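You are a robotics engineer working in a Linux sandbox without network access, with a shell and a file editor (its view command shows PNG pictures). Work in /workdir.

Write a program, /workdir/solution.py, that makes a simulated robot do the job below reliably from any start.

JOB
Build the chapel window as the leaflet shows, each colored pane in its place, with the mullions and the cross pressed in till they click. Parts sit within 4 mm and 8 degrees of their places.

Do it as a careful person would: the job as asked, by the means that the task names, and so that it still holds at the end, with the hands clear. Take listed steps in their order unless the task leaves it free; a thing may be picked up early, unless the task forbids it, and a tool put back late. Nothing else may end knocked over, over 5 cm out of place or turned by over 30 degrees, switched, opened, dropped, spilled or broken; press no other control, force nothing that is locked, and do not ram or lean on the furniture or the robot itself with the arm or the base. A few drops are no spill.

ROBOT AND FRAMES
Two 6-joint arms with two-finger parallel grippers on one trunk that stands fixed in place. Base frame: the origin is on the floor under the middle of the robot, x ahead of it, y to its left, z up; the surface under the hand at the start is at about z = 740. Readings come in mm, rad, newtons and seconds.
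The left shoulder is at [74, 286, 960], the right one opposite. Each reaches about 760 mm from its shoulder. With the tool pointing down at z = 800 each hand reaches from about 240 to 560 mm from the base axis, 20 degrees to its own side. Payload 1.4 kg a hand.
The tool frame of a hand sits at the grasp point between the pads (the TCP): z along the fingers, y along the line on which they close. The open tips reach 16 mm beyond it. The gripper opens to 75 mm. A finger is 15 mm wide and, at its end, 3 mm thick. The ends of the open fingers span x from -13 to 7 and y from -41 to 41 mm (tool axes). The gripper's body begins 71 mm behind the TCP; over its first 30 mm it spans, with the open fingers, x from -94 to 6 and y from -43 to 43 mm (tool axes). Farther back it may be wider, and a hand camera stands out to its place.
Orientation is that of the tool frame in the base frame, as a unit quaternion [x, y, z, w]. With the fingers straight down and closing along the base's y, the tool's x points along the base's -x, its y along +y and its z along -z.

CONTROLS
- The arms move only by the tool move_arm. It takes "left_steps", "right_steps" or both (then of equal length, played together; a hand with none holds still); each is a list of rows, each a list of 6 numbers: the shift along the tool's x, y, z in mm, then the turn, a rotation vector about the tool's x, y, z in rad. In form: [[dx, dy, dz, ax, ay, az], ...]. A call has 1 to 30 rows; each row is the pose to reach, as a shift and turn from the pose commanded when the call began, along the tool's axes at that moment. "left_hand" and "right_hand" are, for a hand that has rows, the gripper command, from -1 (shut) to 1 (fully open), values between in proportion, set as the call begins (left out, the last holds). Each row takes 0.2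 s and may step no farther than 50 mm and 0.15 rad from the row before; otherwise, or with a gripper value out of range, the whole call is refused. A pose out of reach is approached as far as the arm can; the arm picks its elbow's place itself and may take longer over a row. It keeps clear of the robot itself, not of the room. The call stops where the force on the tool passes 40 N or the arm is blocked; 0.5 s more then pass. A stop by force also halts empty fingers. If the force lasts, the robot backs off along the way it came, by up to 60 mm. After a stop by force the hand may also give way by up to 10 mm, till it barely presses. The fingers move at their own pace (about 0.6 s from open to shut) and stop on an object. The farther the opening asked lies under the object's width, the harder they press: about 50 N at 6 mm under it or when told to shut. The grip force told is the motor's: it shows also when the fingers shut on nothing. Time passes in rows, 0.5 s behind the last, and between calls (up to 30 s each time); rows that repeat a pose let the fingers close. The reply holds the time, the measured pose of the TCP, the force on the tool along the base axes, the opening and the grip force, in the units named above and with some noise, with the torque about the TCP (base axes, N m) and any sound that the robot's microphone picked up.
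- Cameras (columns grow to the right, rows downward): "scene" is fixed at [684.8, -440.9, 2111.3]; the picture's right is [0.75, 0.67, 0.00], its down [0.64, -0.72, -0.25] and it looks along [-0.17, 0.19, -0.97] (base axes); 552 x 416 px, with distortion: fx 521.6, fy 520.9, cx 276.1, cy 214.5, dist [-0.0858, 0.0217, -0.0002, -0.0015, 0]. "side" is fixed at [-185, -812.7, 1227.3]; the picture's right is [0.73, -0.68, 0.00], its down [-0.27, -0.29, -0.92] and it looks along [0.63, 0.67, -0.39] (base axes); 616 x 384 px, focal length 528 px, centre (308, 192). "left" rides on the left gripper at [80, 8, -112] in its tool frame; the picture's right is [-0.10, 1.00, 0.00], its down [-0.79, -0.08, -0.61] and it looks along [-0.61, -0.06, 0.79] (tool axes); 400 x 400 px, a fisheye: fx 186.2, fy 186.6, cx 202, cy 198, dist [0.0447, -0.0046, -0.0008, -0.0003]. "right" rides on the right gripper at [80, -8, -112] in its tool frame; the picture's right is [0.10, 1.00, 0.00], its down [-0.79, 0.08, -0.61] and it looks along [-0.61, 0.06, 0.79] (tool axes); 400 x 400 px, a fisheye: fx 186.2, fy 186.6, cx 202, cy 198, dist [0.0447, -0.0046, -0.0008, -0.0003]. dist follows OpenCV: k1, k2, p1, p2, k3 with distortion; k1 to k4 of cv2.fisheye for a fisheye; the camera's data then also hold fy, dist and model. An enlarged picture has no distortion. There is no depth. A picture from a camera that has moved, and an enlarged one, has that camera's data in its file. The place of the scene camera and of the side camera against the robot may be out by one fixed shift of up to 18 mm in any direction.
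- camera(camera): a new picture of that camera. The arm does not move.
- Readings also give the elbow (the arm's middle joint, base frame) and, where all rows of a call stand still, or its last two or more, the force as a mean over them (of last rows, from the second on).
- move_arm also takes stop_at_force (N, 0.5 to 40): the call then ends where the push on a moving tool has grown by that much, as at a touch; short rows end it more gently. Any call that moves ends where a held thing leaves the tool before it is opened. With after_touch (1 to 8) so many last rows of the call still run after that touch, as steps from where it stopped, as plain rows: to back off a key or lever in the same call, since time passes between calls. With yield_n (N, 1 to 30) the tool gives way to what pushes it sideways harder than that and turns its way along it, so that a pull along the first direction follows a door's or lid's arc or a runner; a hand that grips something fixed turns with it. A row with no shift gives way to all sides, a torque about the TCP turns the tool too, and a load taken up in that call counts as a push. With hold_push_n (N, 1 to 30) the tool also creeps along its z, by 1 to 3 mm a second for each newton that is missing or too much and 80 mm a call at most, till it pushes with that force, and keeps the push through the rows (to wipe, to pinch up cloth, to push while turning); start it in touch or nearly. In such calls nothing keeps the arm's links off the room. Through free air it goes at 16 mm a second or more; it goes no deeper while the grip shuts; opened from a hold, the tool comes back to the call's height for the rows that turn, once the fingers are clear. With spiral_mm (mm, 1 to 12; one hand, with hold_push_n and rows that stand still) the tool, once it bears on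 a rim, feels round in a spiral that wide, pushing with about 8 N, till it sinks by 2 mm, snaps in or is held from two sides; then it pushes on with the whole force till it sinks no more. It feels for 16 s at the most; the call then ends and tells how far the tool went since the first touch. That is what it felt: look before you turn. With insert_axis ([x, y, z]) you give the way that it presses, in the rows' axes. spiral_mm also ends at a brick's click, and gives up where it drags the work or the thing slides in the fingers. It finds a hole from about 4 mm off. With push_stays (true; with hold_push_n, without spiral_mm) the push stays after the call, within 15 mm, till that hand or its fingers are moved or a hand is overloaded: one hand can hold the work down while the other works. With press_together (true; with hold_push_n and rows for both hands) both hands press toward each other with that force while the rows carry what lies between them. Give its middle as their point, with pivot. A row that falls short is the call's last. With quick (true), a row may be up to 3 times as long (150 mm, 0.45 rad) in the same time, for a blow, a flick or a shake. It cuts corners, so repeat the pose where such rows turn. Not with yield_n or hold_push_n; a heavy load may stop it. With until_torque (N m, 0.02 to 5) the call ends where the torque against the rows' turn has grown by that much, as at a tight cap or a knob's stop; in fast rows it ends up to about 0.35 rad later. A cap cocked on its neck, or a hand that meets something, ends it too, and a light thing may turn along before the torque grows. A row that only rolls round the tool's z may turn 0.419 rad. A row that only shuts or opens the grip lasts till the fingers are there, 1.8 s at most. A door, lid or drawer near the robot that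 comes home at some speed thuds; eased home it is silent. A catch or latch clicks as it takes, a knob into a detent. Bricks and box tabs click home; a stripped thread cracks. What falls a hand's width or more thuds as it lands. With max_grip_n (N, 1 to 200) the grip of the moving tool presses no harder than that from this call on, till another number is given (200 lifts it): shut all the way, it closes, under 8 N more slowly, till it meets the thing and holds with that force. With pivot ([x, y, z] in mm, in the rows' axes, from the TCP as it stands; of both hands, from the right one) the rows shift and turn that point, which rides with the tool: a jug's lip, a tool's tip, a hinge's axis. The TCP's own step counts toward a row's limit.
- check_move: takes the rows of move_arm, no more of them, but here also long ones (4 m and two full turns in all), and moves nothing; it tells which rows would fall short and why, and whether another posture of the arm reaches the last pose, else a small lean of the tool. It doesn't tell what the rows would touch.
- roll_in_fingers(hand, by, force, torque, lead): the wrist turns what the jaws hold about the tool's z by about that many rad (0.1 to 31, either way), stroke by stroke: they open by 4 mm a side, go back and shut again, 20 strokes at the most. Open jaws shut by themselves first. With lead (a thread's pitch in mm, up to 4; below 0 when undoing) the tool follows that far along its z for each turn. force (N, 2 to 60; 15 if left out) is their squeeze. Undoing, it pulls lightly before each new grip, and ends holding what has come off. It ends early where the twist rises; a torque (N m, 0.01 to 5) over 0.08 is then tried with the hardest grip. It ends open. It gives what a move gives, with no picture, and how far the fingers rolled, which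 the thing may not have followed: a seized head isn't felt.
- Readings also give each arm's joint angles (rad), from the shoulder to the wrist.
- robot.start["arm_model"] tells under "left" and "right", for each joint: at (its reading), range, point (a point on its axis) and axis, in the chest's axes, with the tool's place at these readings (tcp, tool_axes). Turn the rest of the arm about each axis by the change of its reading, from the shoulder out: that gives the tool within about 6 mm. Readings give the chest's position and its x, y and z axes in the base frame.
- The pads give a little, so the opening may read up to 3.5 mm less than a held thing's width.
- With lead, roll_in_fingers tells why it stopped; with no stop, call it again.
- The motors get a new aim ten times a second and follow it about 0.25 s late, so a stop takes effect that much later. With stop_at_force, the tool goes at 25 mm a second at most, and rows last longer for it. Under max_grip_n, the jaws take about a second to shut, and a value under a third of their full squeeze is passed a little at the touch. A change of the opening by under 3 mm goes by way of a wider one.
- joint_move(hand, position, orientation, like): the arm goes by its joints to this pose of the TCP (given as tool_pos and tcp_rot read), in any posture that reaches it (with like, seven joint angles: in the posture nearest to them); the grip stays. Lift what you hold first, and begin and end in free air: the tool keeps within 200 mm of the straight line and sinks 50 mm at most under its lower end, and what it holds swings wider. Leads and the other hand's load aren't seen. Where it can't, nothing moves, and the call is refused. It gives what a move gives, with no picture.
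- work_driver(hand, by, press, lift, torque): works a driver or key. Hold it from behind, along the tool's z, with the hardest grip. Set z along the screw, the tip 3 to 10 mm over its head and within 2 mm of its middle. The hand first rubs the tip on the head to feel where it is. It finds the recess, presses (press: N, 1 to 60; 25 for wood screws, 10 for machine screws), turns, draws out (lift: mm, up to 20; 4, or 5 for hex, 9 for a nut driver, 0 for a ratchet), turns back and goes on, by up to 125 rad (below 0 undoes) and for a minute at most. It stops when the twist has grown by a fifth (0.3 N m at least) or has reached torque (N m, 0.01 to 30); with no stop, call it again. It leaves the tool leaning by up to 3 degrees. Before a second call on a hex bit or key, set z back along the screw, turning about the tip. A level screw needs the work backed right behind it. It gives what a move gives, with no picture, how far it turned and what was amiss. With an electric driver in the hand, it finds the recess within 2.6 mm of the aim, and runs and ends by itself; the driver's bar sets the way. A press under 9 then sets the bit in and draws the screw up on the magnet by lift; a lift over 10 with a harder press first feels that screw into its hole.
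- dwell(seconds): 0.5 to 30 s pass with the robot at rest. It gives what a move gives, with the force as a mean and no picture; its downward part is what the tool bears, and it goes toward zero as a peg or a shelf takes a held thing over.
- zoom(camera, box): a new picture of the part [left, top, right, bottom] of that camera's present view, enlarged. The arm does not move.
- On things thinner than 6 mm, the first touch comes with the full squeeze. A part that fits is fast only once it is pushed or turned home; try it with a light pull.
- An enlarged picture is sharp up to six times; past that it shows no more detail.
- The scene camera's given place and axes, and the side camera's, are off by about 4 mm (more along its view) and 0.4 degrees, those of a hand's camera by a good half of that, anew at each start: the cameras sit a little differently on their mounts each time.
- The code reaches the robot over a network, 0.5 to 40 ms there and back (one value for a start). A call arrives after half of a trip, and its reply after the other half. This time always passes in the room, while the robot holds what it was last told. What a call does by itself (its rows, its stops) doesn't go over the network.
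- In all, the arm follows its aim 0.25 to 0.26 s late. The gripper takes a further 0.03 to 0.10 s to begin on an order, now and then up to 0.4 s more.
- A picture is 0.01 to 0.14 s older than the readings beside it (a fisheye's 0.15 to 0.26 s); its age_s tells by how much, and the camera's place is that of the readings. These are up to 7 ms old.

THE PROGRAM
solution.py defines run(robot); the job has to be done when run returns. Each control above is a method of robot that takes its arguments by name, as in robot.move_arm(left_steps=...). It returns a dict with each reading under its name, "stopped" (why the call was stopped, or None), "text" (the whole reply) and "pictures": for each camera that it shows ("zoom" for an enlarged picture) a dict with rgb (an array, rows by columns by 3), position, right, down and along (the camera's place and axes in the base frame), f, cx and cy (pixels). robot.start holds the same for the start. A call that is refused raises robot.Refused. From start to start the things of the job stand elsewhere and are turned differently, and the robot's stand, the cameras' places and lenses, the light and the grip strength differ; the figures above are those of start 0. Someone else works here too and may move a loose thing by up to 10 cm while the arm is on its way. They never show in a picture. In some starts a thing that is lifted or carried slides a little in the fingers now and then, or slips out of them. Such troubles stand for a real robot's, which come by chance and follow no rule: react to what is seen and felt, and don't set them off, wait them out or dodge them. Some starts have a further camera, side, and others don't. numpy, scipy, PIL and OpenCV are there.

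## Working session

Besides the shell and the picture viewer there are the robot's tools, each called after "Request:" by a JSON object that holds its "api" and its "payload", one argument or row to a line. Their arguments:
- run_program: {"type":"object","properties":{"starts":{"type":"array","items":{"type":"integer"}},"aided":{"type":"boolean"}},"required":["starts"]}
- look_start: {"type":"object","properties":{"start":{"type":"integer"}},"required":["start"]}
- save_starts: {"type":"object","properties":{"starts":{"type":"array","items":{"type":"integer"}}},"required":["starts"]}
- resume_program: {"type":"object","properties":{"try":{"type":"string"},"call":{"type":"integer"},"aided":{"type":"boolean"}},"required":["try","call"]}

Start 0 reads:
t: 0.0
left_tool_pos: [270.8, 53.3, 960.5]
left_tcp_rot: [0.006, 1.0, 0.002, 0.012]
left_ft_force: [-0.6, 0.9, 0.1]
left_ft_torque: [-0.01, -0.02, -0.04]
left_opening: 75.0
left_grasp_force: 0.0
left_joint angles: [0.78, 0.304, 0.0, 1.546, 1.276, 1.59, 0.766]
left_elbow: [129.5, 227.7, 1212.5]
right_tool_pos: [358.9, -256.6, 960.3]
right_tcp_rot: [-0.006, 1.0, 0.011, 0.005]
right_ft_force: [0.3, 1.0, -0.3]
right_ft_torque: [0.02, -0.01, -0.02]
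right_opening: 75.1
right_grasp_force: 0.1
right_joint angles: [0.117, 0.271, 0.0, 1.593, 1.264, 1.55, 0.105]
right_elbow: [148.1, -288.5, 1211.5]
chest position: [0.1, 0.2, 959.8]
chest axes: [[1.0, 0.0, 0.0], [0.0, 1.0, 0.0], [0.0, 0.0, 1.0]]
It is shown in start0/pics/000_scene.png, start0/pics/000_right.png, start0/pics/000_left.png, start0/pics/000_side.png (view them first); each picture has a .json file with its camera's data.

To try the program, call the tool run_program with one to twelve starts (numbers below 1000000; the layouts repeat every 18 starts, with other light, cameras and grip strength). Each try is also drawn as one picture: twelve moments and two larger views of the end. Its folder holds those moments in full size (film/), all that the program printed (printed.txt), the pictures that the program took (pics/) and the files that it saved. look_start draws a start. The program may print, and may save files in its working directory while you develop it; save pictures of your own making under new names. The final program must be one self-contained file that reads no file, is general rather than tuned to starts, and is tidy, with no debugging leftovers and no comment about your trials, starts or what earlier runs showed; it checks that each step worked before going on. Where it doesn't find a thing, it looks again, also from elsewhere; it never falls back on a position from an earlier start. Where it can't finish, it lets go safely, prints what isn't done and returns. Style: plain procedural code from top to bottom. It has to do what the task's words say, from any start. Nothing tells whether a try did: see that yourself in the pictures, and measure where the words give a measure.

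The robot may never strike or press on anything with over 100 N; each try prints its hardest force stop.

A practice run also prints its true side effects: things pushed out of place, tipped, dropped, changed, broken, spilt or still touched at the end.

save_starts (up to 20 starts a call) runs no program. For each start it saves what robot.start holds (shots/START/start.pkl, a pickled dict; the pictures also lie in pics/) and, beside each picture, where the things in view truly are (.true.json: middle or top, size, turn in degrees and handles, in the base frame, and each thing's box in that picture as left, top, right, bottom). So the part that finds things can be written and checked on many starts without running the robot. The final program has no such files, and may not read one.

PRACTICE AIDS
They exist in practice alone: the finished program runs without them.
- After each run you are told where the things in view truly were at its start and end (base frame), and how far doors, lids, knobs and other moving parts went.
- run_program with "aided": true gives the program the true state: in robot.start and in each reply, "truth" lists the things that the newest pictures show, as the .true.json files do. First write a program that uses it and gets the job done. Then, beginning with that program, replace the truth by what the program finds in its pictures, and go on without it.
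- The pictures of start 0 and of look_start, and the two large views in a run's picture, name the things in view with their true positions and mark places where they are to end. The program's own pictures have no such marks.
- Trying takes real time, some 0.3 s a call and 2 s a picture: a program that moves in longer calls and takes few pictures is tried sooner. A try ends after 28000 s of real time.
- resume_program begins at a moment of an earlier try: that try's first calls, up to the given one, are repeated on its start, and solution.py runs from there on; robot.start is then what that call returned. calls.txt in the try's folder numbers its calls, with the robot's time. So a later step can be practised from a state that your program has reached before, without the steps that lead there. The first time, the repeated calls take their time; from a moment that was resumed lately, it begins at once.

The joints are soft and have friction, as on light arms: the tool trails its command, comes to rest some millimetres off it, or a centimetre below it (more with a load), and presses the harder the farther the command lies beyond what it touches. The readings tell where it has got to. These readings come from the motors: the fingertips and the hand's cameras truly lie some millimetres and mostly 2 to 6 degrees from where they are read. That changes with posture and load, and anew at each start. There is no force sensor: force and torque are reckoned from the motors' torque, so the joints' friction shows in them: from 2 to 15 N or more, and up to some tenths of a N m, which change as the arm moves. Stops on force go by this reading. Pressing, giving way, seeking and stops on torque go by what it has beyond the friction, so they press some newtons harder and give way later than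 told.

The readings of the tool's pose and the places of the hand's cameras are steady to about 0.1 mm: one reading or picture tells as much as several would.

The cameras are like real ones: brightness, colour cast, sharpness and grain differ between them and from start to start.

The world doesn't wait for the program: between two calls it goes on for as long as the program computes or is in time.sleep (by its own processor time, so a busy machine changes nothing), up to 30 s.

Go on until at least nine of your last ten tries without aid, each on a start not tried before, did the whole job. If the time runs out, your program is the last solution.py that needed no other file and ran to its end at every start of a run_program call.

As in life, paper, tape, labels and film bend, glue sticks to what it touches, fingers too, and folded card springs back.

```bash
cd /workdir; ls -laR . | head -60; for f in start0/pics/*.json; do echo $f; cat $f; echo; done; nproc; free -g; python3 -V
```

```text
.:
total 16
drwxr-xr-x  4 agent agent 4096 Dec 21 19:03 .
drwxr-xr-x 22 root  root  4096 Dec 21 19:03 ..
drwxr-xr-x  2 agent agent 4096 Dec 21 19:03 pics
drwxr-xr-x  3 agent agent 4096 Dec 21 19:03 start0

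./pics:
total 8
drwxr-xr-x 2 agent agent 4096 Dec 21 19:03 .
drwxr-xr-x 4 agent agent 4096 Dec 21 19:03 ..

./start0:
total 12
drwxr-xr-x 3 agent agent 4096 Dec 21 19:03 .
drwxr-xr-x 4 agent agent 4096 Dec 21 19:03 ..
drwxr-xr-x 2 agent agent 4096 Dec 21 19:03 pics

./start0/pics:
total 1176
drwxr-xr-x 2 agent agent   4096 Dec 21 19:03 .
drwxr-xr-x 3 agent agent   4096 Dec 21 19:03 ..
-rw-r--r-- 1 agent agent    274 Jan  1  1970 000_left.json
-rw-r--r-- 1 agent agent 224539 Jan  1  1970 000_left.png
-rw-r--r-- 1 agent agent    274 Jan  1  1970 000_right.json
-rw-r--r-- 1 agent agent 234639 Jan  1  1970 000_right.png
-rw-r--r-- 1 agent agent    276 Jan  1  1970 000_scene.json
-rw-r--r-- 1 agent agent 349658 Jan  1  1970 000_scene.png
-rw-r--r-- 1 agent agent    196 Jan  1  1970 000_side.json
-rw-r--r-- 1 agent agent 361939 Jan  1  1970 000_side.png
start0/pics/000_left.json
{"position": [187.7, 62.5, 1070.7], "right": [0.1095, 0.9939, 0.0052], "down": [0.7704, -0.0882, 0.6314], "along": [0.6281, -0.0651, -0.7754], "f": 186.2, "cx": 202.0, "cy": 198.0, "fy": 186.6, "dist": [0.0447, -0.0046, -0.0008, -0.0003], "model": "fisheye", "age_s": 0.235}
start0/pics/000_right.json
{"position": [279.3, -268.6, 1070.6], "right": [-0.1094, 0.9938, 0.0218], "down": [0.7789, 0.0721, 0.6229], "along": [0.6174, 0.0851, -0.782], "f": 186.2, "cx": 202.0, "cy": 198.0, "fy": 186.6, "dist": [0.0447, -0.0046, -0.0008, -0.0003], "model": "fisheye", "age_s": 0.205}
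start0/pics/000_scene.json
{"position": [684.8, -440.9, 2111.3], "right": [0.7457, 0.6663, 0.0], "down": [0.6448, -0.7217, -0.2516], "along": [-0.1676, 0.1876, -0.9678], "f": 521.6, "cx": 276.1, "cy": 214.5, "fy": 520.9, "dist": [-0.0858, 0.0217, -0.0002, -0.0015, 0], "model": "radial", "age_s": 0.054}
start0/pics/000_side.json
{"position": [-185.0, -812.7, 1227.3], "right": [0.7288, -0.6848, 0.0], "down": [-0.2694, -0.2867, -0.9194], "along": [0.6295, 0.67, -0.3934], "f": 527.5, "cx": 308.0, "cy": 192.0, "age_s": 0.083}
2
               total        used        free      shared  buff/cache   available
Mem:               3           0           3           0           0           3
Swap:              0           0           0
Python 3.13.15
```

View /workdir/start0/pics/000_scene.png

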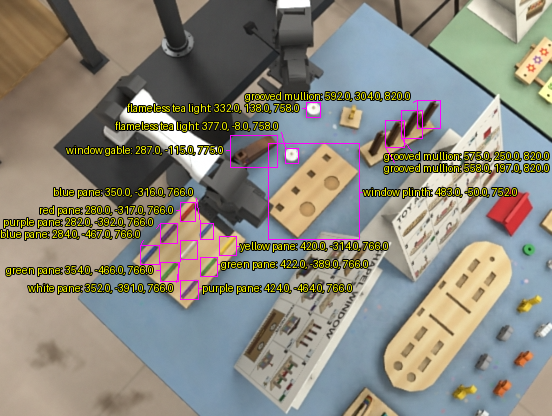

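View /workdir/start0/pics/000_right.png

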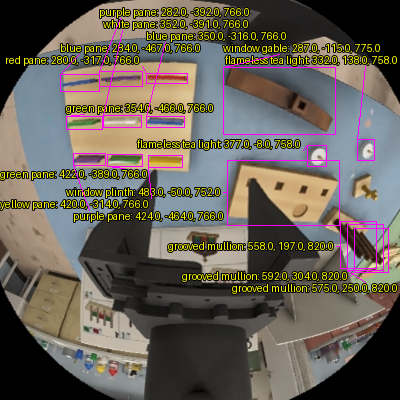

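View /workdir/start0/pics/000_left.png

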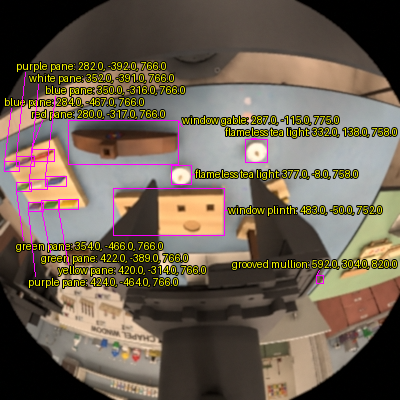

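View /workdir/start0/pics/000_side.png

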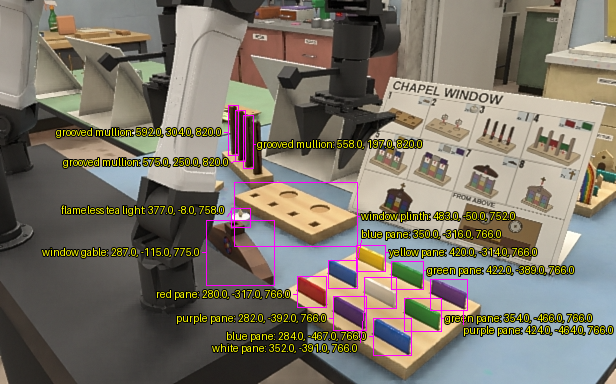

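Request:
{"api": "save_starts", "payload": {
  "starts": [0,1,2,3,4,5,6,7,8,9,10,11,12,13,14,15,16,17]
}}

```text
shots/0: start.pkl, pics/000_scene.true.json, pics/000_right.true.json, pics/000_left.true.json, pics/000_side.true.json
shots/1: start.pkl, pics/000_scene.true.json, pics/000_right.true.json, pics/000_left.true.json, pics/000_side.true.json
shots/2: start.pkl, pics/000_scene.true.json, pics/000_right.true.json, pics/000_left.true.json, pics/000_side.true.json
shots/3: start.pkl, pics/000_scene.true.json, pics/000_right.true.json, pics/000_left.true.json, pics/000_side.true.json
shots/4: start.pkl, pics/000_scene.true.json, pics/000_right.true.json, pics/000_left.true.json, pics/000_side.true.json
shots/5: start.pkl, pics/000_scene.true.json, pics/000_right.true.json, pics/000_left.true.json, pics/000_side.true.json
shots/6: start.pkl, pics/000_scene.true.json, pics/000_right.true.json, pics/000_left.true.json, pics/000_side.true.json
shots/7: start.pkl, pics/000_scene.true.json, pics/000_right.true.json, pics/000_left.true.json, pics/000_side.true.json
shots/8: start.pkl, pics/000_scene.true.json, pics/000_right.true.json, pics/000_left.true.json, pics/000_side.true.json
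shots/9: start.pkl, pics/000_scene.true.json, pics/000_right.true.json, pics/000_left.true.json, pics/000_side.true.json
shots/10: start.pkl, pics/000_scene.true.json, pics/000_right.true.json, pics/000_left.true.json, pics/000_side.true.json
shots/11: start.pkl, pics/000_scene.true.json, pics/000_right.true.json, pics/000_left.true.json, pics/000_side.true.json
shots/12: start.pkl, pics/000_scene.true.json, pics/000_right.true.json, pics/000_left.true.json, pics/000_side.true.json
shots/13: start.pkl, pics/000_scene.true.json, pics/000_right.true.json, pics/000_left.true.json, pics/000_side.true.json
shots/14: start.pkl, pics/000_scene.true.json, pics/000_right.true.json, pics/000_left.true.json, pics/000_side.true.json
shots/15: start.pkl, pics/000_scene.true.json, pics/000_right.true.json, pics/000_left.true.json, pics/000_side.true.json
shots/16: start.pkl, pics/000_scene.true.json, pics/000_right.true.json, pics/000_left.true.json, pics/000_side.true.json
shots/17: start.pkl, pics/000_scene.true.json, pics/000_right.true.json, pics/000_left.true.json, pics/000_side.true.json
```

```bash
cd /workdir; ls shots/0 shots/0/pics; cat shots/0/pics/000_scene.true.json; echo; python3 -c "
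import pickle,numpy as np
d=pickle.load(open('shots/0/start.pkl','rb'))
for k,v in d.items():
    if k=='pictures':
        for c,p in v.items(): print(c,{a:(b if a!='rgb' else b.shape) for a,b in p.items()})
    else: print(k,v)
"; python3 -c "import cv2,scipy,numpy,PIL;print(cv2.__version__,scipy.__version__,numpy.__version__,PIL.__version__)"; pip list 2>/dev/null
```

```text
shots/0:
pics
start.pkl

shots/0/pics:
000_left.json
000_left.png
000_left.true.json
000_right.json
000_right.png
000_right.true.json
000_scene.json
000_scene.png
000_scene.true.json
000_side.json
000_side.png
000_side.true.json
{"time_s": 0.0, "things": [{"name": "window plinth", "centre": [483.0, -50.0, 752.0], "size": [250.0, 125.0, 24.0], "yaw": -91.0, "tilt": 0, "foot_top_z": [740.0, 764.0], "box": [268, 143, 359, 239]}, {"name": "flameless tea light", "centre": [377.0, -8.0, 758.0], "size": [38.0, 38.0, 36.0], "yaw": 123.0, "tilt": 0, "foot_top_z": [740.0, 776.0], "box": [285, 148, 298, 163]}, {"name": "flameless tea light", "centre": [332.0, 138.0, 758.0], "size": [38.0, 38.0, 36.0], "yaw": -82.0, "tilt": 0, "foot_top_z": [740.0, 776.0], "box": [306, 102, 320, 117]}, {"name": "green pane", "centre": [354.0, -466.0, 766.0], "size": [56.0, 5.0, 40.0], "yaw": -89.0, "tilt": 0, "foot_top_z": [746.0, 786.0], "box": [160, 262, 178, 281]}, {"name": "red pane", "centre": [280.0, -317.0, 766.0], "size": [56.0, 5.0, 40.0], "yaw": -89.0, "tilt": 0, "foot_top_z": [746.0, 786.0], "box": [180, 202, 195, 221]}, {"name": "green pane", "centre": [422.0, -389.0, 766.0], "size": [56.0, 5.0, 40.0], "yaw": -89.0, "tilt": 0, "foot_top_z": [746.0, 786.0], "box": [200, 257, 217, 276]}, {"name": "blue pane", "centre": [284.0, -467.0, 766.0], "size": [56.0, 5.0, 40.0], "yaw": -89.0, "tilt": 0, "foot_top_z": [746.0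, 786.0], "box": [140, 245, 159, 264]}, {"name": "yellow pane", "centre": [420.0, -314.0, 766.0], "size": [56.0, 5.0, 40.0], "yaw": -89.0, "tilt": 0, "foot_top_z": [746.0, 786.0], "box": [219, 236, 236, 255]}, {"name": "blue pane", "centre": [350.0, -316.0, 766.0], "size": [56.0, 5.0, 40.0], "yaw": -89.0, "tilt": 0, "foot_top_z": [746.0, 786.0], "box": [200, 223, 213, 239]}, {"name": "purple pane", "centre": [424.0, -464.0, 766.0], "size": [56.0, 5.0, 40.0], "yaw": -89.0, "tilt": 0, "foot_top_z": [746.0, 786.0], "box": [180, 280, 198, 299]}, {"name": "white pane", "centre": [352.0, -391.0, 766.0], "size": [56.0, 5.0, 40.0], "yaw": -89.0, "tilt": 0, "foot_top_z": [746.0, 786.0], "box": [180, 240, 197, 259]}, {"name": "purple pane", "centre": [282.0, -392.0, 766.0], "size": [56.0, 5.0, 40.0], "yaw": -89.0, "tilt": 0, "foot_top_z": [746.0, 786.0], "box": [160, 223, 177, 243]}, {"name": "window gable", "centre": [287.0, -115.0, 775.0], "size": [220.0, 31.0, 70.0], "yaw": 79.0, "tilt": 0, "foot_top_z": [740.0, 810.0], "box": [230, 135, 277, 167]}, {"name": "grooved mullion", "centre": [592.0, 304.0, 820.0], "size": [16.0, 18.0, 149.0], "yaw": -107.0, "tilt": 0, "foot_top_z": [746.0, 895.0], "box": [417, 100, 440, 128]}, {"name": "grooved mullion", "centre": [575.0, 250.0, 820.0], "size": [16.0, 18.0, 149.0], "yaw": -107.0, "tilt": 0, "foot_top_z": [746.0, 895.0], "box": [401, 110, 422, 138]}, {"name": "grooved mullion", "centre": [558.0, 197.0, 820.0], "size": [16.0, 18.0, 149.0], "yaw": -107.0, "tilt": 0, "foot_top_z": [746.0, 895.0], "box": [385, 120, 404, 147]}]}
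stopped None
text t: 0.0
left_tool_pos: [270.8, 53.3, 960.5]
left_tcp_rot: [0.006, 1.0, 0.002, 0.012]
left_ft_force: [-0.6, 0.9, 0.1]
left_ft_torque: [-0.01, -0.02, -0.04]
left_opening: 75.0
left_grasp_force: 0.0
left_joint angles: [0.78, 0.304, 0.0, 1.546, 1.276, 1.59, 0.766]
left_elbow: [129.5, 227.7, 1212.5]
right_tool_pos: [358.9, -256.6, 960.3]
right_tcp_rot: [-0.006, 1.0, 0.011, 0.005]
right_ft_force: [0.3, 1.0, -0.3]
right_ft_torque: [0.02, -0.01, -0.02]
right_opening: 75.1
right_grasp_force: 0.1
right_joint angles: [0.117, 0.271, 0.0, 1.593, 1.264, 1.55, 0.105]
right_elbow: [148.1, -288.5, 1211.5]
chest position: [0.1, 0.2, 959.8]
chest axes: [[1.0, 0.0, 0.0], [0.0, 1.0, 0.0], [0.0, 0.0, 1.0]]
t 0.0
left_tool_pos [270.8, 53.3, 960.5]
left_tcp_rot [0.006, 1.0, 0.002, 0.012]
left_ft_force [-0.6, 0.9, 0.1]
left_ft_torque [-0.01, -0.02, -0.04]
left_opening 75.0
left_grasp_force 0.0
left_joint angles [0.78, 0.304, 0.0, 1.546, 1.276, 1.59, 0.766]
left_elbow [129.5, 227.7, 1212.5]
right_tool_pos [358.9, -256.6, 960.3]
right_tcp_rot [-0.006, 1.0, 0.011, 0.005]
right_ft_force [0.3, 1.0, -0.3]
right_ft_torque [0.02, -0.01, -0.02]
right_opening 75.1
right_grasp_force 0.1
right_joint angles [0.117, 0.271, 0.0, 1.593, 1.264, 1.55, 0.105]
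right_elbow [148.1, -288.5, 1211.5]
chest position [0.1, 0.2, 959.8]
chest axes [[1.0, 0.0, 0.0], [0.0, 1.0, 0.0], [0.0, 0.0, 1.0]]
scene {'position': array([ 684.8, -440.9, 2111.3]), 'right': array([0.7457, 0.6663, 0.    ]), 'down': array([ 0.6448, -0.7217, -0.2516]), 'along': array([-0.1676,  0.1876, -0.9678]), 'f': 521.6, 'cx': 276.1, 'cy': 214.5, 'fy': 520.9, 'dist': array([-0.0858,  0.0217, -0.0002, -0.0015,  0.    ]), 'model': 'radial', 'age_s': 0.054, 'rgb': (416, 552, 3)}
right {'position': array([ 279.3, -268.6, 1070.6]), 'right': array([-0.1094,  0.9938,  0.0218]), 'down': array([0.7789, 0.0721, 0.6229]), 'along': array([ 0.6174,  0.0851, -0.782 ]), 'f': 186.2, 'cx': 202.0, 'cy': 198.0, 'fy': 186.6, 'dist': array([ 0.0447, -0.0046, -0.0008, -0.0003]), 'model': 'fisheye', 'age_s': 0.205, 'rgb': (400, 400, 3)}
left {'position': array([ 187.7,   62.5, 1070.7]), 'right': array([0.1095, 0.9939, 0.0052]), 'down': array([ 0.7704, -0.0882,  0.6314]), 'along': array([ 0.6281, -0.0651, -0.7754]), 'f': 186.2, 'cx': 202.0, 'cy': 198.0, 'fy': 186.6, 'dist': array([ 0.0447, -0.0046, -0.0008, -0.0003]), 'model': 'fisheye', 'age_s': 0.235, 'rgb': (400, 400, 3)}
side {'position': array([-185. , -812.7, 1227.3]), 'right': array([ 0.7288, -0.6848,  0.    ]), 'down': array([-0.2694, -0.2867, -0.9194]), 'along': array([ 0.6295,  0.67  , -0.3934]), 'f': 527.5, 'cx': 308.0, 'cy': 192.0, 'age_s': 0.083, 'rgb': (384, 616, 3)}
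arm_model {'left': {'at': [0.77929, 0.30421, 0.0, 1.54636, 1.27496, 1.58982, 0.76672], 'range': [[-2.58309, 3.01942], [-1.53589, 2.05949], [0.0, 0.0], [0.03491, 3.05433], [-1.53589, 1.53589], [0.03491, 3.10669], [-2.05949, 2.05949]], 'point': [[60.0, 300.0, -40.9], [74.2, 285.9, 0.0], [74.2, 285.9, 0.0], [130.5, 230.3, 251.9], [309.8, 53.2, 241.9], [338.7, 24.6, 168.5], [311.5, 52.5, 132.6]], 'axis': [[0.0, 0.0, -1.0], [0.7028, 0.7114, 0.0], [0.0, 0.0, 0.0], [0.7028, 0.7114, 0.0], [0.7028, 0.7114, 0.0], [0.7113, -0.7027, 0.0159], [-0.0247, -0.0023, 0.9997]], 'slides': [False, False, False, False, False, False, False], 'tcp': [270.8, 53.3, 0.5], 'tool_axes': [[-0.9996, 0.0125, -0.0247], [0.0124, 0.9999, 0.0026], [0.0247, 0.0023, -0.9997]]}, 'right': {'at': [0.11659, 0.27122, 0.0, 1.59296, 1.26414, 1.54915, 0.10507], 'range': [[-2.58309, 3.01942], [-1.53589, 2.05949], [0.0, 0.0], [0.03491, 3.05433], [-1.53589, 1.53589], [0.03491, 3.10669], [-2.05949, 2.05949]], 'point': [[60.0, -300.0, -40.9], [79.9, -297.6, 0.0], [79.9, -297.6, 0.0], [150.1, -289.4, 254.4], [400.3, -260.1, 241.0], [440.5, -255.5, 167.5], [401.6, -259.2, 131.7]], 'axis': [[0.0, 0.0, 1.0], [-0.1163, 0.9932, 0.0], [0.0, 0.0, 0.0], [-0.1163, 0.9932, 0.0], [-0.1163, 0.9932, 0.0], [-0.9931, -0.1163, -0.0133], [0.0107, 0.023, -0.9997]], 'slides': [False, False, False, False, False, False, False], 'tcp': [359.0, -256.7, 0.2], 'tool_axes': [[-0.9999, -0.0115, -0.011], [-0.0117, 0.9997, 0.0228], [0.0107, 0.023, -0.9997]]}}
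4.12.0 1.16.1 2.3.5 12.3.0
```

```bash
cd /workdir; mkdir -p v; cat > summ.py <<'E'
import json,pickle,glob,numpy as np,cv2
for s in range(18):
    d=pickle.load(open(f'shots/{s}/start.pkl','rb'))
    T={}
    for f in glob.glob(f'shots/{s}/pics/*.true.json'):
        for t in json.load(open(f))['things']:
            T[(t['name'],tuple(t['centre']))]=t
    print('---',s,list(d['pictures']),d['left_tool_pos'],d['right_tool_pos'],d['chest position'],d['pictures']['scene']['position'],d['pictures']['scene']['rgb'].shape,d['pictures']['scene']['f'])
    for k in sorted(T):
        t=T[k];print('   ',t['name'],t['centre'],t['size'],t['yaw'],t['tilt'],t['foot_top_z'],{a:b for a,b in t.items() if a not in('name','centre','size','yaw','tilt','foot_top_z','box')})
E
python3 summ.py | head -150
```

```text
--- 0 ['scene', 'right', 'left', 'side'] [270.8, 53.3, 960.5] [358.9, -256.6, 960.3] [0.1, 0.2, 959.8] [ 684.8 -440.9 2111.3] (416, 552, 3) 521.6
    blue pane [284.0, -467.0, 766.0] [56.0, 5.0, 40.0] -89.0 0 [746.0, 786.0] {}
    blue pane [350.0, -316.0, 766.0] [56.0, 5.0, 40.0] -89.0 0 [746.0, 786.0] {}
    flameless tea light [332.0, 138.0, 758.0] [38.0, 38.0, 36.0] -82.0 0 [740.0, 776.0] {}
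    flameless tea light [377.0, -8.0, 758.0] [38.0, 38.0, 36.0] 123.0 0 [740.0, 776.0] {}
    green pane [354.0, -466.0, 766.0] [56.0, 5.0, 40.0] -89.0 0 [746.0, 786.0] {}
    green pane [422.0, -389.0, 766.0] [56.0, 5.0, 40.0] -89.0 0 [746.0, 786.0] {}
    grooved mullion [558.0, 197.0, 820.0] [16.0, 18.0, 149.0] -107.0 0 [746.0, 895.0] {}
    grooved mullion [575.0, 250.0, 820.0] [16.0, 18.0, 149.0] -107.0 0 [746.0, 895.0] {}
    grooved mullion [592.0, 304.0, 820.0] [16.0, 18.0, 149.0] -107.0 0 [746.0, 895.0] {}
    purple pane [282.0, -392.0, 766.0] [56.0, 5.0, 40.0] -89.0 0 [746.0, 786.0] {}
    purple pane [424.0, -464.0, 766.0] [56.0, 5.0, 40.0] -89.0 0 [746.0, 786.0] {}
    red pane [280.0, -317.0, 766.0] [56.0, 5.0, 40.0] -89.0 0 [746.0, 786.0] {}
    white pane [352.0, -391.0, 766.0] [56.0, 5.0, 40.0] -89.0 0 [746.0, 786.0] {}
    window gable [287.0, -115.0, 775.0] [220.0, 31.0, 70.0] 79.0 0 [740.0, 810.0] {}
    window plinth [483.0, -50.0, 752.0] [250.0, 125.0, 24.0] -91.0 0 [740.0, 764.0] {}
    yellow pane [420.0, -314.0, 766.0] [56.0, 5.0, 40.0] -89.0 0 [746.0, 786.0] {}
--- 1 ['scene', 'right', 'left', 'side'] [279.3, 435.5, 958.3] [295.3, -152.9, 997.0] [-0.0, -0.1, 960.0] [ 165.6 -259.5 1802. ] (416, 552, 3) 437.3
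    blue pane [358.0, -392.0, 766.0] [56.0, 5.0, 40.0] -96.0 0 [746.0, 786.0] {}
    blue pane [443.0, -250.0, 766.0] [56.0, 5.0, 40.0] -96.0 0 [746.0, 786.0] {}
    flameless tea light [381.0, 280.0, 758.0] [38.0, 38.0, 36.0] 28.0 0 [740.0, 776.0] {}
    flameless tea light [393.0, 401.0, 758.0] [38.0, 38.0, 36.0] -97.0 0 [740.0, 776.0] {}
    green pane [428.0, -399.0, 766.0] [56.0, 5.0, 40.0] -96.0 0 [746.0, 786.0] {}
    green pane [505.0, -332.0, 766.0] [56.0, 5.0, 40.0] -96.0 0 [746.0, 786.0] {}
    grooved mullion [539.0, 341.0, 820.0] [16.0, 18.0, 149.0] -67.0 0 [746.0, 895.0] {}
    grooved mullion [562.0, 290.0, 820.0] [16.0, 18.0, 149.0] -67.0 0 [746.0, 895.0] {}
    grooved mullion [584.0, 238.0, 820.0] [16.0, 18.0, 149.0] -67.0 0 [746.0, 895.0] {}
    purple pane [366.0, -317.0, 766.0] [56.0, 5.0, 40.0] -96.0 0 [746.0, 786.0] {}
    purple pane [497.0, -406.0, 766.0] [56.0, 5.0, 40.0] -96.0 0 [746.0, 786.0] {}
    red pane [374.0, -242.0, 766.0] [56.0, 5.0, 40.0] -96.0 0 [746.0, 786.0] {}
    white pane [435.0, -324.0, 766.0] [56.0, 5.0, 40.0] -96.0 0 [746.0, 786.0] {}
    window gable [309.0, -8.0, 775.0] [220.0, 31.0, 70.0] 83.0 0 [740.0, 810.0] {}
    window plinth [486.0, -16.0, 752.0] [250.0, 125.0, 24.0] 54.0 0 [740.0, 764.0] {}
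    yellow pane [513.0, -257.0, 766.0] [56.0, 5.0, 40.0] -96.0 0 [746.0, 786.0] {}
--- 2 ['scene', 'right', 'left', 'side'] [271.5, 452.4, 957.5] [255.9, -475.0, 1009.2] [-0.2, 0.0, 959.9] [ 171.1  118.6 1809.3] (416, 552, 3) 356.5
    blue pane [395.0, -350.0, 766.0] [56.0, 5.0, 40.0] -87.0 0 [746.0, 786.0] {}
    blue pane [456.0, -196.0, 766.0] [56.0, 5.0, 40.0] -87.0 0 [746.0, 786.0] {}
    flameless tea light [326.0, 401.0, 758.0] [38.0, 38.0, 36.0] -99.0 0 [740.0, 776.0] {}
    flameless tea light [444.0, 393.0, 758.0] [38.0, 38.0, 36.0] 16.0 0 [740.0, 776.0] {}
    green pane [465.0, -346.0, 766.0] [56.0, 5.0, 40.0] -87.0 0 [746.0, 786.0] {}
    green pane [530.0, -267.0, 766.0] [56.0, 5.0, 40.0] -87.0 0 [746.0, 786.0] {}
    grooved mullion [591.0, 352.0, 820.0] [16.0, 18.0, 149.0] -82.0 0 [746.0, 895.0] {}
    grooved mullion [599.0, 297.0, 820.0] [16.0, 18.0, 149.0] -82.0 0 [746.0, 895.0] {}
    grooved mullion [607.0, 241.0, 820.0] [16.0, 18.0, 149.0] -82.0 0 [746.0, 895.0] {}
    purple pane [390.0, -275.0, 766.0] [56.0, 5.0, 40.0] -87.0 0 [746.0, 786.0] {}
    purple pane [535.0, -342.0, 766.0] [56.0, 5.0, 40.0] -87.0 0 [746.0, 786.0] {}
    red pane [386.0, -201.0, 766.0] [56.0, 5.0, 40.0] -87.0 0 [746.0, 786.0] {}
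    white pane [460.0, -271.0, 766.0] [56.0, 5.0, 40.0] -87.0 0 [746.0, 786.0] {}
    window gable [614.0, -1.0, 775.0] [220.0, 31.0, 70.0] 80.0 0 [740.0, 810.0] {}
    window plinth [467.0, 19.0, 752.0] [250.0, 125.0, 24.0] -95.0 0 [740.0, 764.0] {}
    yellow pane [526.0, -192.0, 766.0] [56.0, 5.0, 40.0] -87.0 0 [746.0, 786.0] {}
--- 3 ['scene', 'right', 'left', 'side'] [281.5, 571.3, 963.1] [283.4, -420.6, 958.5] [-0.1, -0.0, 960.0] [ 266.1  -25.7 1894.9] (416, 552, 3) 377.8
    blue pane [435.0, -273.0, 766.0] [56.0, 5.0, 40.0] -80.0 0 [746.0, 786.0] {}
    blue pane [477.0, -113.0, 766.0] [56.0, 5.0, 40.0] -80.0 0 [746.0, 786.0] {}
    flameless tea light [461.0, 605.0, 758.0] [38.0, 38.0, 36.0] -124.0 0 [740.0, 776.0] {}
    flameless tea light [509.0, 505.0, 758.0] [38.0, 38.0, 36.0] -60.0 0 [740.0, 776.0] {}
    green pane [503.0, -261.0, 766.0] [56.0, 5.0, 40.0] -80.0 0 [746.0, 786.0] {}
    green pane [559.0, -175.0, 766.0] [56.0, 5.0, 40.0] -80.0 0 [746.0, 786.0] {}
    grooved mullion [608.0, 400.0, 820.0] [16.0, 18.0, 149.0] -93.0 0 [746.0, 895.0] {}
    grooved mullion [611.0, 456.0, 820.0] [16.0, 18.0, 149.0] -93.0 0 [746.0, 895.0] {}
    grooved mullion [615.0, 512.0, 820.0] [16.0, 18.0, 149.0] -93.0 0 [746.0, 895.0] {}
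    purple pane [421.0, -199.0, 766.0] [56.0, 5.0, 40.0] -80.0 0 [746.0, 786.0] {}
    purple pane [572.0, -249.0, 766.0] [56.0, 5.0, 40.0] -80.0 0 [746.0, 786.0] {}
    red pane [408.0, -125.0, 766.0] [56.0, 5.0, 40.0] -80.0 0 [746.0, 786.0] {}
    white pane [490.0, -187.0, 766.0] [56.0, 5.0, 40.0] -80.0 0 [746.0, 786.0] {}
    window gable [375.0, 142.0, 775.0] [220.0, 31.0, 70.0] 76.0 0 [740.0, 810.0] {}
    window plinth [521.0, 147.0, 752.0] [250.0, 125.0, 24.0] -91.0 0 [740.0, 764.0] {}
    yellow pane [546.0, -101.0, 766.0] [56.0, 5.0, 40.0] -80.0 0 [746.0, 786.0] {}
--- 4 ['scene', 'right', 'left', 'side'] [277.4, 435.9, 957.2] [344.8, -194.6, 959.6] [-0.1, -0.1, 960.1] [ -67.   315.7 2130.4] (416, 552, 3) 521.6
    blue pane [294.0, -364.0, 766.0] [56.0, 5.0, 40.0] -97.0 0 [746.0, 786.0] {}
    blue pane [381.0, -223.0, 766.0] [56.0, 5.0, 40.0] -97.0 0 [746.0, 786.0] {}
    flameless tea light [441.0, 302.0, 758.0] [38.0, 38.0, 36.0] 136.0 0 [740.0, 776.0] {}
    flameless tea light [455.0, 159.0, 758.0] [38.0, 38.0, 36.0] 121.0 0 [740.0, 776.0] {}
    green pane [363.0, -372.0, 766.0] [56.0, 5.0, 40.0] -97.0 0 [746.0, 786.0] {}
    green pane [442.0, -306.0, 766.0] [56.0, 5.0, 40.0] -97.0 0 [746.0, 786.0] {}
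    grooved mullion [538.0, 365.0, 820.0] [16.0, 18.0, 149.0] -86.0 0 [746.0, 895.0] {}
    grooved mullion [542.0, 309.0, 820.0] [16.0, 18.0, 149.0] -86.0 0 [746.0, 895.0] {}
    grooved mullion [546.0, 253.0, 820.0] [16.0, 18.0, 149.0] -86.0 0 [746.0, 895.0] {}
    purple pane [303.0, -289.0, 766.0] [56.0, 5.0, 40.0] -97.0 0 [746.0, 786.0] {}
    purple pane [433.0, -380.0, 766.0] [56.0, 5.0, 40.0] -97.0 0 [746.0, 786.0] {}
    red pane [312.0, -215.0, 766.0] [56.0, 5.0, 40.0] -97.0 0 [746.0, 786.0] {}
    white pane [372.0, -298.0, 766.0] [56.0, 5.0, 40.0] -97.0 0 [746.0, 786.0] {}
    window gable [266.0, -7.0, 775.0] [220.0, 31.0, 70.0] 87.0 0 [740.0, 810.0] {}
    window plinth [478.0, -26.0, 752.0] [250.0, 125.0, 24.0] -91.0 0 [740.0, 764.0] {}
    yellow pane [451.0, -231.0, 766.0] [56.0, 5.0, 40.0] -97.0 0 [746.0, 786.0] {}
--- 5 ['scene', 'right', 'left', 'side'] [276.9, 444.1, 1017.2] [249.8, -478.8, 1024.0] [0.1, 0.0, 960.1] [ 212.7 -154.9 1829.1] (416, 552, 3) 345.8
    blue pane [420.0, -344.0, 766.0] [56.0, 5.0, 40.0] -89.0 0 [746.0, 786.0] {}
    blue pane [488.0, -193.0, 766.0] [56.0, 5.0, 40.0] -89.0 0 [746.0, 786.0] {}
    flameless tea light [272.0, 246.0, 758.0] [38.0, 38.0, 36.0] -106.0 0 [740.0, 776.0] {}
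    flameless tea light [397.0, 207.0, 758.0] [38.0, 38.0, 36.0] 154.0 0 [740.0, 776.0] {}
    green pane [490.0, -343.0, 766.0] [56.0, 5.0, 40.0] -89.0 0 [746.0, 786.0] {}
    green pane [559.0, -267.0, 766.0] [56.0, 5.0, 40.0] -89.0 0 [746.0, 786.0] {}
    grooved mullion [474.0, 427.0, 820.0] [16.0, 18.0, 149.0] -72.0 0 [746.0, 895.0] {}
    grooved mullion [492.0, 374.0, 820.0] [16.0, 18.0, 149.0] -72.0 0 [746.0, 895.0] {}
    grooved mullion [509.0, 321.0, 820.0] [16.0, 18.0, 149.0] -72.0 0 [746.0, 895.0] {}
    purple pane [419.0, -269.0, 766.0] [56.0, 5.0, 40.0] -89.0 0 [746.0, 786.0] {}
    purple pane [560.0, -342.0, 766.0] [56.0, 5.0, 40.0] -89.0 0 [746.0, 786.0] {}
    red pane [418.0, -194.0, 766.0] [56.0, 5.0, 40.0] -89.0 0 [746.0, 786.0] {}
    white pane [489.0, -268.0, 766.0] [56.0, 5.0, 40.0] -89.0 0 [746.0, 786.0] {}
    window gable [252.0, -160.0, 775.0] [220.0, 31.0, 70.0] -94.0 0 [740.0, 810.0] {}
    window plinth [445.0, 31.0, 752.0] [250.0, 125.0, 24.0] 135.0 0 [740.0, 764.0] {}
    yellow pane [558.0, -192.0, 766.0] [56.0, 5.0, 40.0] -89.0 0 [746.0, 786.0] {}
--- 6 ['scene', 'right', 'left', 'side'] [284.6, 568.7, 960.6] [282.1, -424.6, 955.6] [-0.2, 0.0, 960.1] [ 168.6  -93.1 1821. ] (416, 552, 3) 392.4
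    blue pane [452.0, -289.0, 766.0] [56.0, 5.0, 40.0] -88.0 0 [746.0, 786.0] {}
    blue pane [517.0, -137.0, 766.0] [56.0, 5.0, 40.0] -88.0 0 [746.0, 786.0] {}
    flameless tea light [388.0, 329.0, 758.0] [38.0, 38.0, 36.0] 70.0 0 [740.0, 776.0] {}
    flameless tea light [678.0, 419.0, 758.0] [38.0, 38.0, 36.0] 106.0 0 [740.0, 776.0] {}
    green pane [522.0, -287.0, 766.0] [56.0, 5.0, 40.0] -88.0 0 [746.0, 786.0] {}
    green pane [590.0, -210.0, 766.0] [56.0, 5.0, 40.0] -88.0 0 [746.0, 786.0] {}
    grooved mullion [588.0, 391.0, 820.0] [16.0, 18.0, 149.0] -97.0 0 [746.0, 895.0] {}
    grooved mullion [596.0, 446.0, 820.0] [16.0, 18.0, 149.0] -97.0 0 [746.0, 895.0] {}
    grooved mullion [603.0, 502.0, 820.0] [16.0, 18.0, 149.0] -97.0 0 [746.0, 895.0] {}
    purple pane [450.0, -214.0, 766.0] [56.0, 5.0, 40.0] -88.0 0 [746.0, 786.0] {}
    purple pane [592.0, -285.0, 766.0] [56.0, 5.0, 40.0] -88.0 0 [746.0, 786.0] {}
    red pane [447.0, -139.0, 766.0] [56.0, 5.0, 40.0] -88.0 0 [746.0, 786.0] {}
    white pane [520.0, -212.0, 766.0] [56.0, 5.0, 40.0] -88.0 0 [746.0, 786.0] {}
    window gable [413.0, 153.0, 775.0] [220.0, 31.0, 70.0] -107.0 0 [740.0, 810.0] {}
    window plinth [548.0, 161.0, 752.0] [250.0, 125.0, 24.0] -91.0 0 [740.0, 764.0] {}
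    yellow pane [587.0, -135.0, 766.0] [56.0, 5.0, 40.0] -88.0 0 [746.0, 786.0] {}
--- 7 ['scene', 'right', 'left', 'side'] [282.7, 432.6, 957.5] [338.6, -205.3, 961.0] [0.2, -0.0, 959.9] [ 478.7 -306.  1805.8] (416, 552, 3) 360.4
    blue pane [297.0, -401.0, 766.0] [56.0, 5.0, 40.0] -111.0 0 [746.0, 786.0] {}
    blue pane [417.0, -287.0, 766.0] [56.0, 5.0, 40.0] -111.0 0 [746.0, 786.0] {}
    flameless tea light [281.0, 317.0, 758.0] [38.0, 38.0, 36.0] 64.0 0 [740.0, 776.0] {}
    flameless tea light [548.0, 62.0, 758.0] [38.0, 38.0, 36.0] 148.0 0 [740.0, 776.0] {}
    green pane [363.0, -426.0, 766.0] [56.0, 5.0, 40.0] -111.0 0 [746.0, 786.0] {}
    green pane [455.0, -382.0, 766.0] [56.0, 5.0, 40.0] -111.0 0 [746.0, 786.0] {}
    grooved mullion [459.0, 282.0, 820.0] [16.0, 18.0, 149.0] -91.0 0 [746.0, 895.0] {}
    grooved mullion [460.0, 338.0, 820.0] [16.0, 18.0, 149.0] -91.0 0 [746.0, 895.0] {}
    grooved mullion [460.0, 394.0, 820.0] [16.0, 18.0, 149.0] -91.0 0 [746.0, 895.0] {}
    purple pane [325.0, -331.0, 766.0] [56.0, 5.0, 40.0] -111.0 0 [746.0, 786.0] {}
    purple pane [428.0, -452.0, 766.0] [56.0, 5.0, 40.0] -111.0 0 [746.0, 786.0] {}
    red pane [352.0, -261.0, 766.0] [56.0, 5.0, 40.0] -111.0 0 [746.0, 786.0] {}
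    white pane [390.0, -357.0, 766.0] [56.0, 5.0, 40.0] -111.0 0 [746.0, 786.0] {}
    window gable [220.0, 3.0, 775.0] [220.0, 31.0, 70.0] 103.0 0 [740.0, 810.0] {}
    window plinth [388.0, -7.0, 752.0] [250.0, 125.0, 24.0] -95.0 0 [740.0, 764.0] {}
    yellow pane [483.0, -312.0, 766.0] [56.0, 5.0, 40.0] -111.0 0 [746.0, 786.0] {}
--- 8 ['scene', 'right', 'left', 'side'] [350.6, 182.8, 961.4] [286.9, -425.9, 981.1] [0.1, -0.1, 960.0] [-150.8  185.6 2123.5] (416, 552, 3) 521.6
    blue pane [371.0, -282.0, 766.0] [56.0, 5.0, 40.0] -86.0 0 [746.0, 786.0] {}
    blue pane [431.0, -127.0, 766.0] [56.0, 5.0, 40.0] -86.0 0 [746.0, 786.0] {}
    flameless tea light [283.0, 498.0, 758.0] [38.0, 38.0, 36.0] -131.0 0 [740.0, 776.0] {}
    flameless tea light [285.0, -19.0, 758.0] [38.0, 38.0, 36.0] 43.0 0 [740.0, 776.0] {}
    green pane [440.0, -277.0, 766.0] [56.0, 5.0, 40.0] -86.0 0 [746.0, 786.0] {}
    green pane [505.0, -198.0, 766.0] [56.0, 5.0, 40.0] -86.0 0 [746.0, 786.0] {}
    grooved mullion [462.0, 371.0, 820.0] [16.0, 18.0, 149.0] -91.0 0 [746.0, 895.0] {}
    grooved mullion [464.0, 427.0, 820.0] [16.0, 18.0, 149.0] -91.0 0 [746.0, 895.0] {}
    grooved mullion [465.0, 483.0, 820.0] [16.0, 18.0, 149.0] -91.0 0 [746.0, 895.0] {}
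    purple pane [366.0, -207.0, 766.0] [56.0, 5.0, 40.0] -86.0 0 [746.0, 786.0] {}
    purple pane [510.0, -273.0, 766.0] [56.0, 5.0, 40.0] -86.0 0 [746.0, 786.0] {}
    red pane [361.0, -132.0, 766.0] [56.0, 5.0, 40.0] -86.0 0 [746.0, 786.0] {}
    white pane [436.0, -202.0, 766.0] [56.0, 5.0, 40.0] -86.0 0 [746.0, 786.0] {}Traceback (most recent call last):
  File "/workdir/summ.py", line 10, in <module>
    t=T[k];print('   ',t['name'],t['centre'],t['size'],t['yaw'],t['tilt'],t['foot_top_z'],{a:b for a,b in t.items() if a not in('name','centre','size','yaw','tilt','foot_top_z','box')})
           ~~~~~^^^^^^^^^^^^^^^^^^^^^^^^^^^^^^^^^^^^^^^^^^^^^^^^^^^^^^^^^^^^^^^^^^^^^^^^^^^^^^^^^^^^^^^^^^^^^^^^^^^^^^^^^^^^^^^^^^^^^^^^^^^^^^^^^^^^^^^^^^^^^^^^^^^^^^^^^^^^^^^^^^^^^^^^^
BrokenPipeError: [Errno 32] Broken pipe
```

```bash
cd /workdir; python3 -c "
import cv2,numpy as np
for k in range(3):
    ims=[cv2.imread(f'shots/{s}/pics/000_scene.png') for s in range(k*6,k*6+6)]
    ims=[cv2.resize(i,(552,416)) for i in ims]
    cv2.imwrite(f'v/sc{k}.png',np.vstack([np.hstack(ims[:3]),np.hstack(ims[3:])]))
i=cv2.imread('shots/0/pics/000_side.png');cv2.imwrite('v/side0.png',cv2.resize(i,None,fx=2.5,fy=2.5,interpolation=cv2.INTER_CUBIC))
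"
```

```text
(no output)
```

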